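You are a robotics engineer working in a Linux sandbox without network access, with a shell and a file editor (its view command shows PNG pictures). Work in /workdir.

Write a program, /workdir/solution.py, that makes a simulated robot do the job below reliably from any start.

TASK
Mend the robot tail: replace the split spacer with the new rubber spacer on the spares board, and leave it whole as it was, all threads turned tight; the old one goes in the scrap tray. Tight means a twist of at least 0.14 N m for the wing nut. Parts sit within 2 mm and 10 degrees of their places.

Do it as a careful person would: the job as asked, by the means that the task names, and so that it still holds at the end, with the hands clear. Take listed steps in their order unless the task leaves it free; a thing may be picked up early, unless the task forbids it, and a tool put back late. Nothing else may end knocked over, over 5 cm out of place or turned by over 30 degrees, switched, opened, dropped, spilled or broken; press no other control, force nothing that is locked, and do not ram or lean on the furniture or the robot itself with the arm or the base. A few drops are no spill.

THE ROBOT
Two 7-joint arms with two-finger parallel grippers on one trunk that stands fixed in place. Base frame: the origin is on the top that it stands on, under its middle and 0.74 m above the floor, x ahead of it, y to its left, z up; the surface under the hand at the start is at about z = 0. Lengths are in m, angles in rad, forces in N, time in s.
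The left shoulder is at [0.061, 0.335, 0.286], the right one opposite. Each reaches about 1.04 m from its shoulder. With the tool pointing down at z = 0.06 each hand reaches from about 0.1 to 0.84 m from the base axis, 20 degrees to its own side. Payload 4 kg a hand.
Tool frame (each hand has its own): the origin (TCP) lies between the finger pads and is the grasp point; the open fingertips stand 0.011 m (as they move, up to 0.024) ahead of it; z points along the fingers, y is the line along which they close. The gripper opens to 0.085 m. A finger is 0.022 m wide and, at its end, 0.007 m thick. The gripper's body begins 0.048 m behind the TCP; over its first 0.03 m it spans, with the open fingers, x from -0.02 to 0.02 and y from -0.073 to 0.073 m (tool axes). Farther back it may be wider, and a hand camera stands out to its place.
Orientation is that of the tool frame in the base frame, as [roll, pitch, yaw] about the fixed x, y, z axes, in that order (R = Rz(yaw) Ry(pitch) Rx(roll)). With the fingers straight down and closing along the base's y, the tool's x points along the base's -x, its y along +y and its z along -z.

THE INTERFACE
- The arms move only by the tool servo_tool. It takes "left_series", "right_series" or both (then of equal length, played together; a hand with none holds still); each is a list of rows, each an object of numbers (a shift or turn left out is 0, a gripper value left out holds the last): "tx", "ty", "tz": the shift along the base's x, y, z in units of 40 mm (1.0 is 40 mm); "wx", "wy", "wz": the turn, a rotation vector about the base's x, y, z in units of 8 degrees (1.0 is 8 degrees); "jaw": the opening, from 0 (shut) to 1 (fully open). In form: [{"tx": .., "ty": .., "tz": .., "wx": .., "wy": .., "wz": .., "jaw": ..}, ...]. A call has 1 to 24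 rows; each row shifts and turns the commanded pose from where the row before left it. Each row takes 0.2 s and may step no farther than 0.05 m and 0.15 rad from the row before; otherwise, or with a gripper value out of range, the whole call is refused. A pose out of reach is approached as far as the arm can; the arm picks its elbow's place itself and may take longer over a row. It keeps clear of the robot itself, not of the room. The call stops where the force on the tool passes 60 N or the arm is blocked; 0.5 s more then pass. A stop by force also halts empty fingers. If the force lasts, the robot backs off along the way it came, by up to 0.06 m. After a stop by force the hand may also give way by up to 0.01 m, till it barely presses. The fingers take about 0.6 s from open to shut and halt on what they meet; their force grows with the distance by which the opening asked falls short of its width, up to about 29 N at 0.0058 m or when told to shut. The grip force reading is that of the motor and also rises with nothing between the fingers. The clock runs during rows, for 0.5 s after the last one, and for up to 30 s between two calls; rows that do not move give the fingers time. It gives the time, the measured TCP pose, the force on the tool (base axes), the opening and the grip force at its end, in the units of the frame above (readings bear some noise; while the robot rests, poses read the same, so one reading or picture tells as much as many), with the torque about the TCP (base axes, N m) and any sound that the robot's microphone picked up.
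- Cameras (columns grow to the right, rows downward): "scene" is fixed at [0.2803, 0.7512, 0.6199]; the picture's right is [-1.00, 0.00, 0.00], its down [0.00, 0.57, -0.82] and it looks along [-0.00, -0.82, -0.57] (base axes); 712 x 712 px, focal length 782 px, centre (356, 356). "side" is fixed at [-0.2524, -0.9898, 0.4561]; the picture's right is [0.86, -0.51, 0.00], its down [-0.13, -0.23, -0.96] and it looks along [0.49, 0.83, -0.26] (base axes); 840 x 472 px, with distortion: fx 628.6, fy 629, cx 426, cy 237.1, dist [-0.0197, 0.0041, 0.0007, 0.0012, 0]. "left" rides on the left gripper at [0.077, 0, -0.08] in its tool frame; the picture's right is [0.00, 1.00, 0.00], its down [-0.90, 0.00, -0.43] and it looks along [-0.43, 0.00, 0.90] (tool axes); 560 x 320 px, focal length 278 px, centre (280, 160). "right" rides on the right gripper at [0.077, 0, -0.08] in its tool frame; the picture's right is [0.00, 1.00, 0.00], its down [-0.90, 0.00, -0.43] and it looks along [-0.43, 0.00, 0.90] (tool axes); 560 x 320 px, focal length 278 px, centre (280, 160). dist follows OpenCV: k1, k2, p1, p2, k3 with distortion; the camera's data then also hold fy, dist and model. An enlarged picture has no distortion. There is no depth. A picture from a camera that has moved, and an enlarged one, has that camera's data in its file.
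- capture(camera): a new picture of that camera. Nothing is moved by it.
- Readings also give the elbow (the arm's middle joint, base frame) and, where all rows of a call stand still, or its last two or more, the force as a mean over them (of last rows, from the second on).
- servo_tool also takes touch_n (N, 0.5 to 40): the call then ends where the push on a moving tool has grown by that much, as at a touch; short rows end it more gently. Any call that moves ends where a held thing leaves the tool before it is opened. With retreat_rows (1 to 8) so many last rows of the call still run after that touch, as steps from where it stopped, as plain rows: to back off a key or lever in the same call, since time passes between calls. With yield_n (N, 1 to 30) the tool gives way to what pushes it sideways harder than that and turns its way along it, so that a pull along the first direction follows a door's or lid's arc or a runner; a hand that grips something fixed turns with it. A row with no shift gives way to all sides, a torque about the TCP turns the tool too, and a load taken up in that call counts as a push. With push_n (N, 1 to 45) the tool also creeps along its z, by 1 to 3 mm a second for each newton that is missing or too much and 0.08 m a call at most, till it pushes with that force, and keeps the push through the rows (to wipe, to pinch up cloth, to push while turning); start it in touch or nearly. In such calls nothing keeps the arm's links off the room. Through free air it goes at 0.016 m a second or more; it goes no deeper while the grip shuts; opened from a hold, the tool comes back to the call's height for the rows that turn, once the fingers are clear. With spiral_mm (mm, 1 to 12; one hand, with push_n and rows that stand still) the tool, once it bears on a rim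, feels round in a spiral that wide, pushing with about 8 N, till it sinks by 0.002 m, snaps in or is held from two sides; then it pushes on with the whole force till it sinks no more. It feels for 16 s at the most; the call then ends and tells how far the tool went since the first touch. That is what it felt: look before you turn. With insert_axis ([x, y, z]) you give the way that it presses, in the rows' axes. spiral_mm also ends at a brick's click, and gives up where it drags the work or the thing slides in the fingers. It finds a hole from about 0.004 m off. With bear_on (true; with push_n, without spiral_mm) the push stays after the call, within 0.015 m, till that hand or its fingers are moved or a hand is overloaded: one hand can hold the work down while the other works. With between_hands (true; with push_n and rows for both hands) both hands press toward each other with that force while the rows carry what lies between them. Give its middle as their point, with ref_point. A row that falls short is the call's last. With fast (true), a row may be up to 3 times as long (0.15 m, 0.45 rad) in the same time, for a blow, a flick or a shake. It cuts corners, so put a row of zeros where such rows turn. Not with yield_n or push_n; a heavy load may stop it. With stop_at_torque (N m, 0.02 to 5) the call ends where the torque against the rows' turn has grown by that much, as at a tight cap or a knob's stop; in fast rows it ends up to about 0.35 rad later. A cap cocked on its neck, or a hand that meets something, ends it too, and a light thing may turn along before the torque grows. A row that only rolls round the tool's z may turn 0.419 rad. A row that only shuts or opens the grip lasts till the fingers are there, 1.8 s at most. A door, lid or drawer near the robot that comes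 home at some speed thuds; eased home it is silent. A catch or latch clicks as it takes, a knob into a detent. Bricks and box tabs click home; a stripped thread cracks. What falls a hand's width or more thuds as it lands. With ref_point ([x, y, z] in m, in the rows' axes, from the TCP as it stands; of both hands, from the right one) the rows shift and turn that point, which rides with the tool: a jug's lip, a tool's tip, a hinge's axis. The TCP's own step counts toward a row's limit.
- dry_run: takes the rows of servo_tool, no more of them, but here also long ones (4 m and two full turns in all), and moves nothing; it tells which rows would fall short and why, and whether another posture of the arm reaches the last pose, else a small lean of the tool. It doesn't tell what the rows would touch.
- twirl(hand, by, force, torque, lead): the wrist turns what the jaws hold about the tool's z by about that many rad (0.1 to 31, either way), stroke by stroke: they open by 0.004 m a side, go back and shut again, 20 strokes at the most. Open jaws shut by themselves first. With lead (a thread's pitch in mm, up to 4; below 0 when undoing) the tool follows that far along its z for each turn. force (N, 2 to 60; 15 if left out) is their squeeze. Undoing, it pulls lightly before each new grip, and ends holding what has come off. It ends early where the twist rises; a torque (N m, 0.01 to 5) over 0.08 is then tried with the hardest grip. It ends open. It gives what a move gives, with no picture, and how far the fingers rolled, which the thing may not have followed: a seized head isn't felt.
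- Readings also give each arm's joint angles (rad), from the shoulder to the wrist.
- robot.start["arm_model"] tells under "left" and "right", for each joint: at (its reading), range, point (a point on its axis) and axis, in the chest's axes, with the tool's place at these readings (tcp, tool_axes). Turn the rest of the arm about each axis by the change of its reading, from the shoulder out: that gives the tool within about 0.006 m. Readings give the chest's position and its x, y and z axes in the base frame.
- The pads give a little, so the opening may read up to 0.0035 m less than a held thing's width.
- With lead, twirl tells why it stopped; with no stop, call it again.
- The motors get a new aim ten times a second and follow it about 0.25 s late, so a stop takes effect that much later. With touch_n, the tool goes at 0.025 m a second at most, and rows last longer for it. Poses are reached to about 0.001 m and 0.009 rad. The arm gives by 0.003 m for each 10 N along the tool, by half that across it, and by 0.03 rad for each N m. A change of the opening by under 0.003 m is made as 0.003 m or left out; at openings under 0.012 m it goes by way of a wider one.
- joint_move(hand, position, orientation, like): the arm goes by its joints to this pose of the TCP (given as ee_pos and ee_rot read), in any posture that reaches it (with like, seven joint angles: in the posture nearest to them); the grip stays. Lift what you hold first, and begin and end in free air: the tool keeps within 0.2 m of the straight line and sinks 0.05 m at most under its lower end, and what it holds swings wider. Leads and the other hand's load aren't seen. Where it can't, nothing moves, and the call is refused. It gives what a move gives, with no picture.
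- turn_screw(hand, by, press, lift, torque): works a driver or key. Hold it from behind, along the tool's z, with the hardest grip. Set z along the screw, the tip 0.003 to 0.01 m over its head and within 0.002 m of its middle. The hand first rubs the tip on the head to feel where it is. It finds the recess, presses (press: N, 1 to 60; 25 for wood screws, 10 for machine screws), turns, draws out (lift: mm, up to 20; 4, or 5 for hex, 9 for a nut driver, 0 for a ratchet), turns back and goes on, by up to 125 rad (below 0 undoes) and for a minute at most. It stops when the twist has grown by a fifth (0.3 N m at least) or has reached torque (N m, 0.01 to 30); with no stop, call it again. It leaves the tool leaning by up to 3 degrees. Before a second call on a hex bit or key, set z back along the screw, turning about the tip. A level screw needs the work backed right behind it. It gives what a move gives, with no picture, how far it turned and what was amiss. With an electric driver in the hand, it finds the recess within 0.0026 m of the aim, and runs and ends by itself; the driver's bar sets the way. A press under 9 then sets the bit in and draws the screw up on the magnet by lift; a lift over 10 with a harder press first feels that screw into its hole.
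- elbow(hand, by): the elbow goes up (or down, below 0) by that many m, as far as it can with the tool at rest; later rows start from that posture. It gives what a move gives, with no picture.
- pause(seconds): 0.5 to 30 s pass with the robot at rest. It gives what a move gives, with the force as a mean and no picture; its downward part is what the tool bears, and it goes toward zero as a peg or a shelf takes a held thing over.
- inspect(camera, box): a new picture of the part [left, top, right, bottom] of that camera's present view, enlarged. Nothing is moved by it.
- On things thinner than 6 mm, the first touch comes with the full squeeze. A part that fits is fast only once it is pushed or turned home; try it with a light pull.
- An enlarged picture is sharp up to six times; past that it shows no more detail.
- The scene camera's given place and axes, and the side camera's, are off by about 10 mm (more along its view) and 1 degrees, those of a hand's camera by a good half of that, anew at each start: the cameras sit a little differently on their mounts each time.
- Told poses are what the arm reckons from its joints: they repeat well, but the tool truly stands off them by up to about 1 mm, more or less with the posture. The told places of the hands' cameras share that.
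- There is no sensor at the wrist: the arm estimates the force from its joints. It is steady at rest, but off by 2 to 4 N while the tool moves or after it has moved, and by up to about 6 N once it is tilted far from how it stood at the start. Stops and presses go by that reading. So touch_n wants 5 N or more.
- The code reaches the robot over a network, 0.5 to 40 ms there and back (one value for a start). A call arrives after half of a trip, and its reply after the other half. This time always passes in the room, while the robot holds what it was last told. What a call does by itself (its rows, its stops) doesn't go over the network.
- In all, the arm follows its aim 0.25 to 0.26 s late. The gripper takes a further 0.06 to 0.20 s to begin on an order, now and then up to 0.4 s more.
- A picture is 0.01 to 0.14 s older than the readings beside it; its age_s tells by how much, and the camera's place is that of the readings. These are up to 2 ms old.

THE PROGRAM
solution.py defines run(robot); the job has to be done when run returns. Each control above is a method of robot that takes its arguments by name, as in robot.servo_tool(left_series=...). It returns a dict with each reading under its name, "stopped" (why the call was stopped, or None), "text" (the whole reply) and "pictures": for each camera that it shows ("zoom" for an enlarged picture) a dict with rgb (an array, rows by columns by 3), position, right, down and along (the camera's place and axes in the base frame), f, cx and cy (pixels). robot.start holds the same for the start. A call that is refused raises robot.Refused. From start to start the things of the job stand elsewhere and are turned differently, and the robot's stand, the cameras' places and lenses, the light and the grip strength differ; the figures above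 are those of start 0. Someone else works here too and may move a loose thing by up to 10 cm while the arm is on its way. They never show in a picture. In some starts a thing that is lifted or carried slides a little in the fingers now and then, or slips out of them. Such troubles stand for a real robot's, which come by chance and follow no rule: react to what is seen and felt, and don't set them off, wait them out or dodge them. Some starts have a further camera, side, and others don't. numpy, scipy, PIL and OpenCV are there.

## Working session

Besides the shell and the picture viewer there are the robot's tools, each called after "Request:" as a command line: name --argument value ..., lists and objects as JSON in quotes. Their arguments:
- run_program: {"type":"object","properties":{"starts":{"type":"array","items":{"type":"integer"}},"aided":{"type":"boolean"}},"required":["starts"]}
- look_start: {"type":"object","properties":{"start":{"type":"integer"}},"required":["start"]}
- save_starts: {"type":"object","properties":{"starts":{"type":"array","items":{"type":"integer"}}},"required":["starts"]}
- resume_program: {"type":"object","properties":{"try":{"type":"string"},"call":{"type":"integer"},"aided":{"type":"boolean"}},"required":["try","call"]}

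Start 0 reads:
time_s: 0.0
left_ee_pos: [0.3528, 0.1306, 0.3676]
left_ee_rot: [-3.141, 0.0, -3.142]
left_contact_force: [0.0, 0.0, 0.0]
left_moment: [0.0, 0.0, 0.0]
left_grip_width: 0.0851
left_finger_force: 0.1
left_joint angles: [0.208, 0.12, -0.443, 1.548, 0.052, 1.485, 2.489]
left_elbow: [0.1081, 0.3259, 0.7042]
right_ee_pos: [0.4115, -0.2048, 0.3355]
right_ee_rot: [3.14, 0.002, 3.14]
right_contact_force: [0.0, 0.0, 0.0]
right_moment: [0.0, 0.0, 0.0]
right_grip_width: 0.0851
right_finger_force: 0.1
right_joint angles: [-0.497, 0.318, -1.124, 1.576, 0.288, 1.428, 2.492]
right_elbow: [0.1661, -0.398, 0.6871]
chest position: [0.0001, 0.0001, 0.286]
chest axes: [[1.0, 0.0, 0.0], [0.0, 1.0, 0.0], [0.0, 0.0, 1.0]]
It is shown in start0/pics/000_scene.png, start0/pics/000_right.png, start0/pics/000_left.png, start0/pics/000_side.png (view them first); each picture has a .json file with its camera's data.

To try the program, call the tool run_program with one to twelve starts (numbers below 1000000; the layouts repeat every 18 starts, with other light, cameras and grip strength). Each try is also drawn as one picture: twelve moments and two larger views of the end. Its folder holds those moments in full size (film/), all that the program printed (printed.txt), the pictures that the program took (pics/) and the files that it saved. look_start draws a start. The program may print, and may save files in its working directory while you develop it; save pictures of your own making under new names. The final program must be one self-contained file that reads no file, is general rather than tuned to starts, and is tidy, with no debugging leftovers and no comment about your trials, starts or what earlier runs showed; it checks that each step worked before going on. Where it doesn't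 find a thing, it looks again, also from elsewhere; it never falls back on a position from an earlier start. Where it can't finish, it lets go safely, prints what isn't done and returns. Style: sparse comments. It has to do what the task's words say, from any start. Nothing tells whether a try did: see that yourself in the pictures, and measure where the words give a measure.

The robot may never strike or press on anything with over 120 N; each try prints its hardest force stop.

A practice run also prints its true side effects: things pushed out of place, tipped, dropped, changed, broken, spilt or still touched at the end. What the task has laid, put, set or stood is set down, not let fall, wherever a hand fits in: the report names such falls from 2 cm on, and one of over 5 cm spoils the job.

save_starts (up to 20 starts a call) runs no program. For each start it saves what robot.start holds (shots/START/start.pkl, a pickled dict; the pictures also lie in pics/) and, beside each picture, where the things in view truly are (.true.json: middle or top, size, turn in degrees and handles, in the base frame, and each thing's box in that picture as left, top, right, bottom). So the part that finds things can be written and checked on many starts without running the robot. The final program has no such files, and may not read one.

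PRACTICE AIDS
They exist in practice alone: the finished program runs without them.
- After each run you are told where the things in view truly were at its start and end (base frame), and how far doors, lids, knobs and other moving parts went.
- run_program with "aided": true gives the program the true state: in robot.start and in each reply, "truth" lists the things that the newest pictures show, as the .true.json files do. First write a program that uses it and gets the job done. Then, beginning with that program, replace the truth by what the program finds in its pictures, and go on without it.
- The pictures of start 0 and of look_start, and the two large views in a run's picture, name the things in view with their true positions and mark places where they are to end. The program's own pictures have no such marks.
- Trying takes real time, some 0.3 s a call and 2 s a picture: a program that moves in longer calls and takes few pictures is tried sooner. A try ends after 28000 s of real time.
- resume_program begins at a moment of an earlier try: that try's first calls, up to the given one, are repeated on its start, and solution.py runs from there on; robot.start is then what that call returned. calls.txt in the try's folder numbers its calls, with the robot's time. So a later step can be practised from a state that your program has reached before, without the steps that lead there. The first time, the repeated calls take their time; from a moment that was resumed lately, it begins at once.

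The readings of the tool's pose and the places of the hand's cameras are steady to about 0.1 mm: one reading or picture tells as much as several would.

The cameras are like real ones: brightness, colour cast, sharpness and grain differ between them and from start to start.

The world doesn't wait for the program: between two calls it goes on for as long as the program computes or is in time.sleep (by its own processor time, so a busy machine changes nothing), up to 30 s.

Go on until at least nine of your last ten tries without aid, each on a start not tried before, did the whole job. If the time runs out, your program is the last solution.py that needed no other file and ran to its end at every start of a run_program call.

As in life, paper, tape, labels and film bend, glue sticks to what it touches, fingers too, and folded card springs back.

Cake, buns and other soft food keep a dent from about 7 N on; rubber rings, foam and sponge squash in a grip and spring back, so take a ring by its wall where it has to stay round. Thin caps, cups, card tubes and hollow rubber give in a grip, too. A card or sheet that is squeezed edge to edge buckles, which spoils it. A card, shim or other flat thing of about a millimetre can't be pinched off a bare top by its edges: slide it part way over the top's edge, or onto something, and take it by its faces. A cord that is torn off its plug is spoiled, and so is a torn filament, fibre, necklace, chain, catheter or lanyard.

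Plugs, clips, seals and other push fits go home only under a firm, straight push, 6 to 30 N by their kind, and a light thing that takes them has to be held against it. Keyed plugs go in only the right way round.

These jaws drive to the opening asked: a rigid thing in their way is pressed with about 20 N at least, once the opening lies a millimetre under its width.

```bash
cd /workdir; ls -laR . | head -50; cat start0/pics/*.json; nproc; free -g; python3 -V; pip list 2>/dev/null
```

```text
.:
total 16
drwxr-xr-x  4 agent agent 4096 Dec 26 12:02 .
drwxr-xr-x 22 root  root  4096 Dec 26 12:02 ..
drwxr-xr-x  2 agent agent 4096 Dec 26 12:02 pics
drwxr-xr-x  3 agent agent 4096 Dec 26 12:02 start0

./pics:
total 8
drwxr-xr-x 2 agent agent 4096 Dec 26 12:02 .
drwxr-xr-x 4 agent agent 4096 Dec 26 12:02 ..

./start0:
total 12
drwxr-xr-x 3 agent agent 4096 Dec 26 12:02 .
drwxr-xr-x 4 agent agent 4096 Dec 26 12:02 ..
drwxr-xr-x 2 agent agent 4096 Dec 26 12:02 pics

./start0/pics:
total 1796
drwxr-xr-x 2 agent agent   4096 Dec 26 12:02 .
drwxr-xr-x 3 agent agent   4096 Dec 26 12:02 ..
-rw-r--r-- 1 agent agent    195 Jan  1  1970 000_left.json
-rw-r--r-- 1 agent agent 277023 Jan  1  1970 000_left.png
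-rw-r--r-- 1 agent agent    194 Jan  1  1970 000_right.json
-rw-r--r-- 1 agent agent 248205 Jan  1  1970 000_right.png
-rw-r--r-- 1 agent agent    194 Jan  1  1970 000_scene.json
-rw-r--r-- 1 agent agent 741551 Jan  1  1970 000_scene.png
-rw-r--r-- 1 agent agent    277 Jan  1  1970 000_side.json
-rw-r--r-- 1 agent agent 537410 Jan  1  1970 000_side.png
{"position": [0.2754, 0.1305, 0.4476], "right": [-0.0016, 1.0, 0.0014], "down": [0.9022, 0.0008, 0.4312], "along": [0.4312, 0.0019, -0.9022], "f": 278.3, "cx": 280.0, "cy": 160.0, "age_s": 0.052}{"position": [0.3343, -0.2041, 0.415], "right": [0.0002, 1.0, 0.0022], "down": [0.9014, -0.0011, 0.4328], "along": [0.4328, 0.002, -0.9014], "f": 278.3, "cx": 280.0, "cy": 160.0, "age_s": 0.048}{"position": [0.2803, 0.7512, 0.6199], "right": [-1.0, 0.0037, 0.0], "down": [0.0021, 0.5736, -0.8191], "along": [-0.003, -0.8191, -0.5736], "f": 782.0, "cx": 356.0, "cy": 356.0, "age_s": 0.024}{"position": [-0.2524, -0.9898, 0.4561], "right": [0.863, -0.5052, 0.0], "down": [-0.1337, -0.2283, -0.9644], "along": [0.4872, 0.8322, -0.2646], "f": 628.6, "cx": 426.0, "cy": 237.1, "fy": 629.0, "dist": [-0.0197, 0.0041, 0.0007, 0.0012, 0], "model": "radial", "age_s": 0.021}2
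               total        used        free      shared  buff/cache   available
Mem:               3           0           3           0           0           3
Swap:              0           0           0
Python 3.13.15
```

View /workdir/start0/pics/000_scene.png

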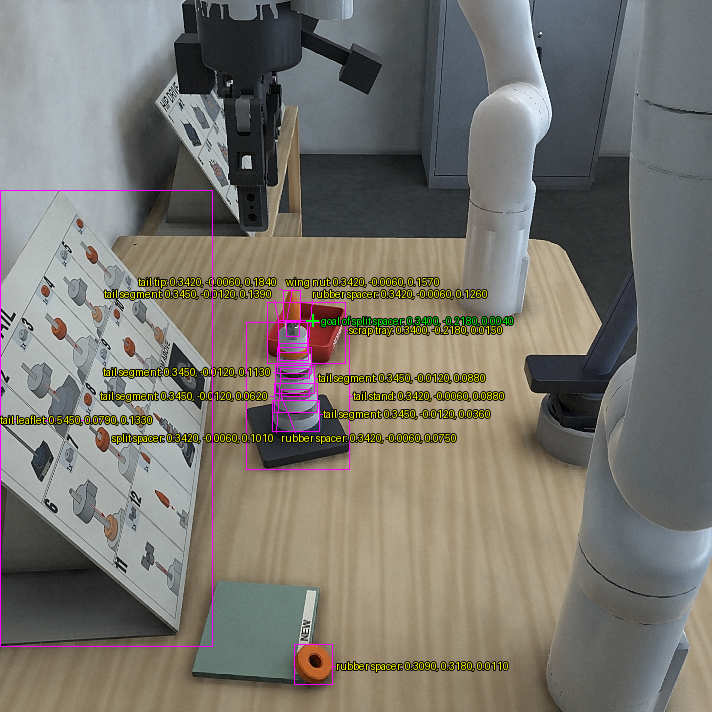

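View /workdir/start0/pics/000_right.png

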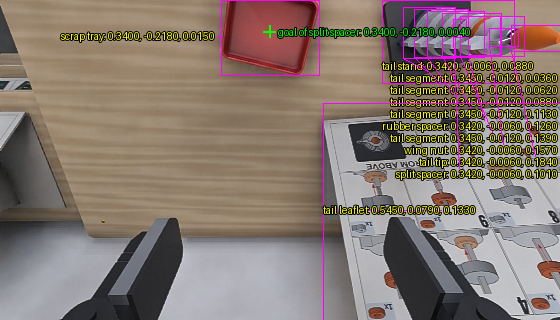

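View /workdir/start0/pics/000_left.png

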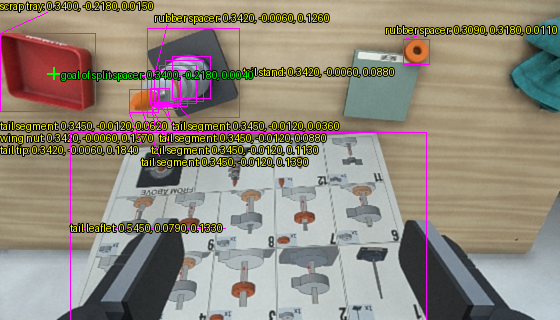

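View /workdir/start0/pics/000_side.png

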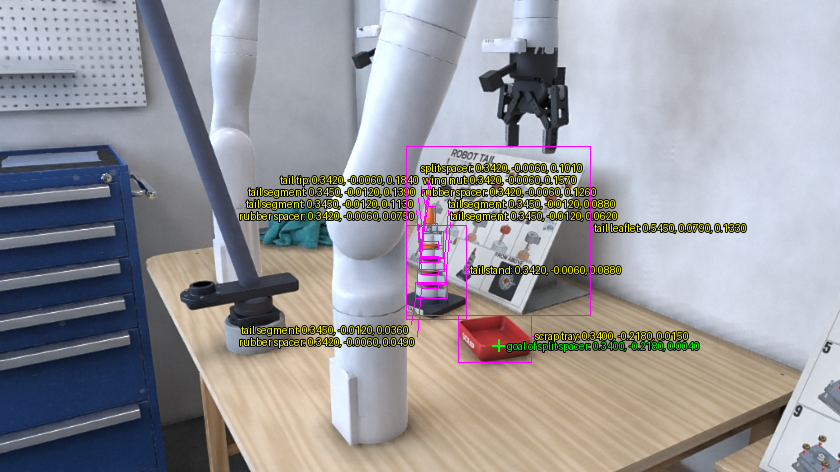

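Request:
save_starts --starts '[0,1,2,3,4,5,6,7,8,9,10,11,12,13,14,15,16,17]'

```text
shots/0: start.pkl, pics/000_scene.true.json, pics/000_right.true.json, pics/000_left.true.json, pics/000_side.true.json
shots/1: start.pkl, pics/000_scene.true.json, pics/000_right.true.json, pics/000_left.true.json, pics/000_side.true.json
shots/2: start.pkl, pics/000_scene.true.json, pics/000_right.true.json, pics/000_left.true.json, pics/000_side.true.json
shots/3: start.pkl, pics/000_scene.true.json, pics/000_right.true.json, pics/000_left.true.json, pics/000_side.true.json
shots/4: start.pkl, pics/000_scene.true.json, pics/000_right.true.json, pics/000_left.true.json, pics/000_side.true.json
shots/5: start.pkl, pics/000_scene.true.json, pics/000_right.true.json, pics/000_left.true.json, pics/000_side.true.json
shots/6: start.pkl, pics/000_scene.true.json, pics/000_right.true.json, pics/000_left.true.json, pics/000_side.true.json
shots/7: start.pkl, pics/000_scene.true.json, pics/000_right.true.json, pics/000_left.true.json, pics/000_side.true.json
shots/8: start.pkl, pics/000_scene.true.json, pics/000_right.true.json, pics/000_left.true.json, pics/000_side.true.json
shots/9: start.pkl, pics/000_scene.true.json, pics/000_right.true.json, pics/000_left.true.json, pics/000_side.true.json
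shots/10: start.pkl, pics/000_scene.true.json, pics/000_right.true.json, pics/000_left.true.json, pics/000_side.true.json
shots/11: start.pkl, pics/000_scene.true.json, pics/000_right.true.json, pics/000_left.true.json, pics/000_side.true.json
shots/12: start.pkl, pics/000_scene.true.json, pics/000_right.true.json, pics/000_left.true.json, pics/000_side.true.json
shots/13: start.pkl, pics/000_scene.true.json, pics/000_right.true.json, pics/000_left.true.json, pics/000_side.true.json
shots/14: start.pkl, pics/000_scene.true.json, pics/000_right.true.json, pics/000_left.true.json, pics/000_side.true.json
shots/15: start.pkl, pics/000_scene.true.json, pics/000_right.true.json, pics/000_left.true.json, pics/000_side.true.json
shots/16: start.pkl, pics/000_scene.true.json, pics/000_right.true.json, pics/000_left.true.json, pics/000_side.true.json
shots/17: start.pkl, pics/000_scene.true.json, pics/000_right.true.json, pics/000_left.true.json, pics/000_side.true.json
```

```bash
cd /workdir; ls -R shots | head -40; python3 -c "
import numpy, scipy, cv2, PIL; print(numpy.__version__, scipy.__version__, cv2.__version__, PIL.__version__)"; cat shots/0/pics/*scene*.true.json
```

```text
shots:
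0
1
10
11
12
13
14
15
16
17
2
3
4
5
6
7
8
9

shots/0:
pics
start.pkl

shots/0/pics:
000_left.json
000_left.png
000_left.true.json
000_right.json
000_right.png
000_right.true.json
000_scene.json
000_scene.png
000_scene.true.json
000_side.json
000_side.png
000_side.true.json

shots/1:
pics
2.3.5 1.16.1 4.12.0 12.3.0
{"time_s": 0.0, "things": [{"name": "tail stand", "centre": [0.342, -0.006, 0.088], "size": [0.104, 0.104, 0.177], "yaw": -72.0, "tilt": 0, "foot_top_z": [0.0, 0.177], "box": [246, 322, 349, 469]}, {"name": "tail segment", "centre": [0.345, -0.012, 0.036], "size": [0.069, 0.056, 0.016], "yaw": -72.0, "tilt": 0, "foot_top_z": [0.028, 0.044], "box": [272, 400, 319, 431]}, {"name": "rubber spacer", "centre": [0.342, -0.006, 0.049], "size": [0.033, 0.033, 0.01], "yaw": -72.0, "tilt": 0, "foot_top_z": [0.044, 0.054]}, {"name": "tail segment", "centre": [0.345, -0.012, 0.062], "size": [0.063, 0.05, 0.016], "yaw": -72.0, "tilt": 0, "foot_top_z": [0.054, 0.07], "box": [274, 383, 317, 412]}, {"name": "rubber spacer", "centre": [0.342, -0.006, 0.075], "size": [0.033, 0.033, 0.01], "yaw": -72.0, "tilt": 0, "foot_top_z": [0.07, 0.08], "box": [281, 389, 309, 396]}, {"name": "tail segment", "centre": [0.345, -0.012, 0.088], "size": [0.057, 0.044, 0.016], "yaw": -72.0, "tilt": 0, "foot_top_z": [0.08, 0.096], "box": [275, 365, 314, 393]}, {"name": "rubber spacer", "centre": [0.309, 0.318, 0.011], "size": [0.033, 0.033, 0.01], "yaw": 131.0, "tilt": 27, "foot_top_z": [-0.004, 0.027], "box": [294, 644, 332, 684]}, {"name": "tail segment", "centre": [0.345, -0.012, 0.113], "size": [0.051, 0.038, 0.016], "yaw": -72.0, "tilt": 0, "foot_top_z": [0.105, 0.121], "box": [277, 347, 311, 373]}, {"name": "rubber spacer", "centre": [0.342, -0.006, 0.126], "size": [0.033, 0.033, 0.01], "yaw":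 -72.0, "tilt": 0, "foot_top_z": [0.121, 0.131], "box": [279, 343, 308, 360]}, {"name": "tail segment", "centre": [0.345, -0.012, 0.139], "size": [0.045, 0.032, 0.016], "yaw": -72.0, "tilt": 0, "foot_top_z": [0.131, 0.147], "box": [278, 320, 307, 352]}, {"name": "wing nut", "centre": [0.342, -0.006, 0.157], "size": [0.034, 0.014, 0.015], "yaw": -72.0, "tilt": 0, "foot_top_z": [0.149, 0.164], "box": [286, 321, 299, 336]}, {"name": "tail tip", "centre": [0.342, -0.006, 0.184], "size": [0.018, 0.018, 0.034], "yaw": -72.0, "tilt": 0, "foot_top_z": [0.167, 0.201], "box": [283, 290, 300, 322]}, {"name": "split spacer", "centre": [0.342, -0.006, 0.101], "size": [0.033, 0.033, 0.01], "yaw": -72.0, "tilt": 0, "foot_top_z": [0.096, 0.106], "box": [280, 368, 309, 378]}, {"name": "scrap tray", "top": [0.34, -0.218, 0.004], "size": [0.1, 0.08], "yaw": -103.0}, {"name": "scrap tray", "centre": [0.34, -0.218, 0.015], "size": [0.11, 0.09, 0.03], "yaw": -103.0, "tilt": 0, "foot_top_z": [0.0, 0.03], "box": [267, 302, 345, 363]}, {"name": "tail leaflet", "centre": [0.545, 0.079, 0.133], "size": [0.42, 0.193, 0.265], "yaw": -86.0, "tilt": 0, "foot_top_z": [0.0, 0.265], "box": [0, 190, 212, 646]}]}
```

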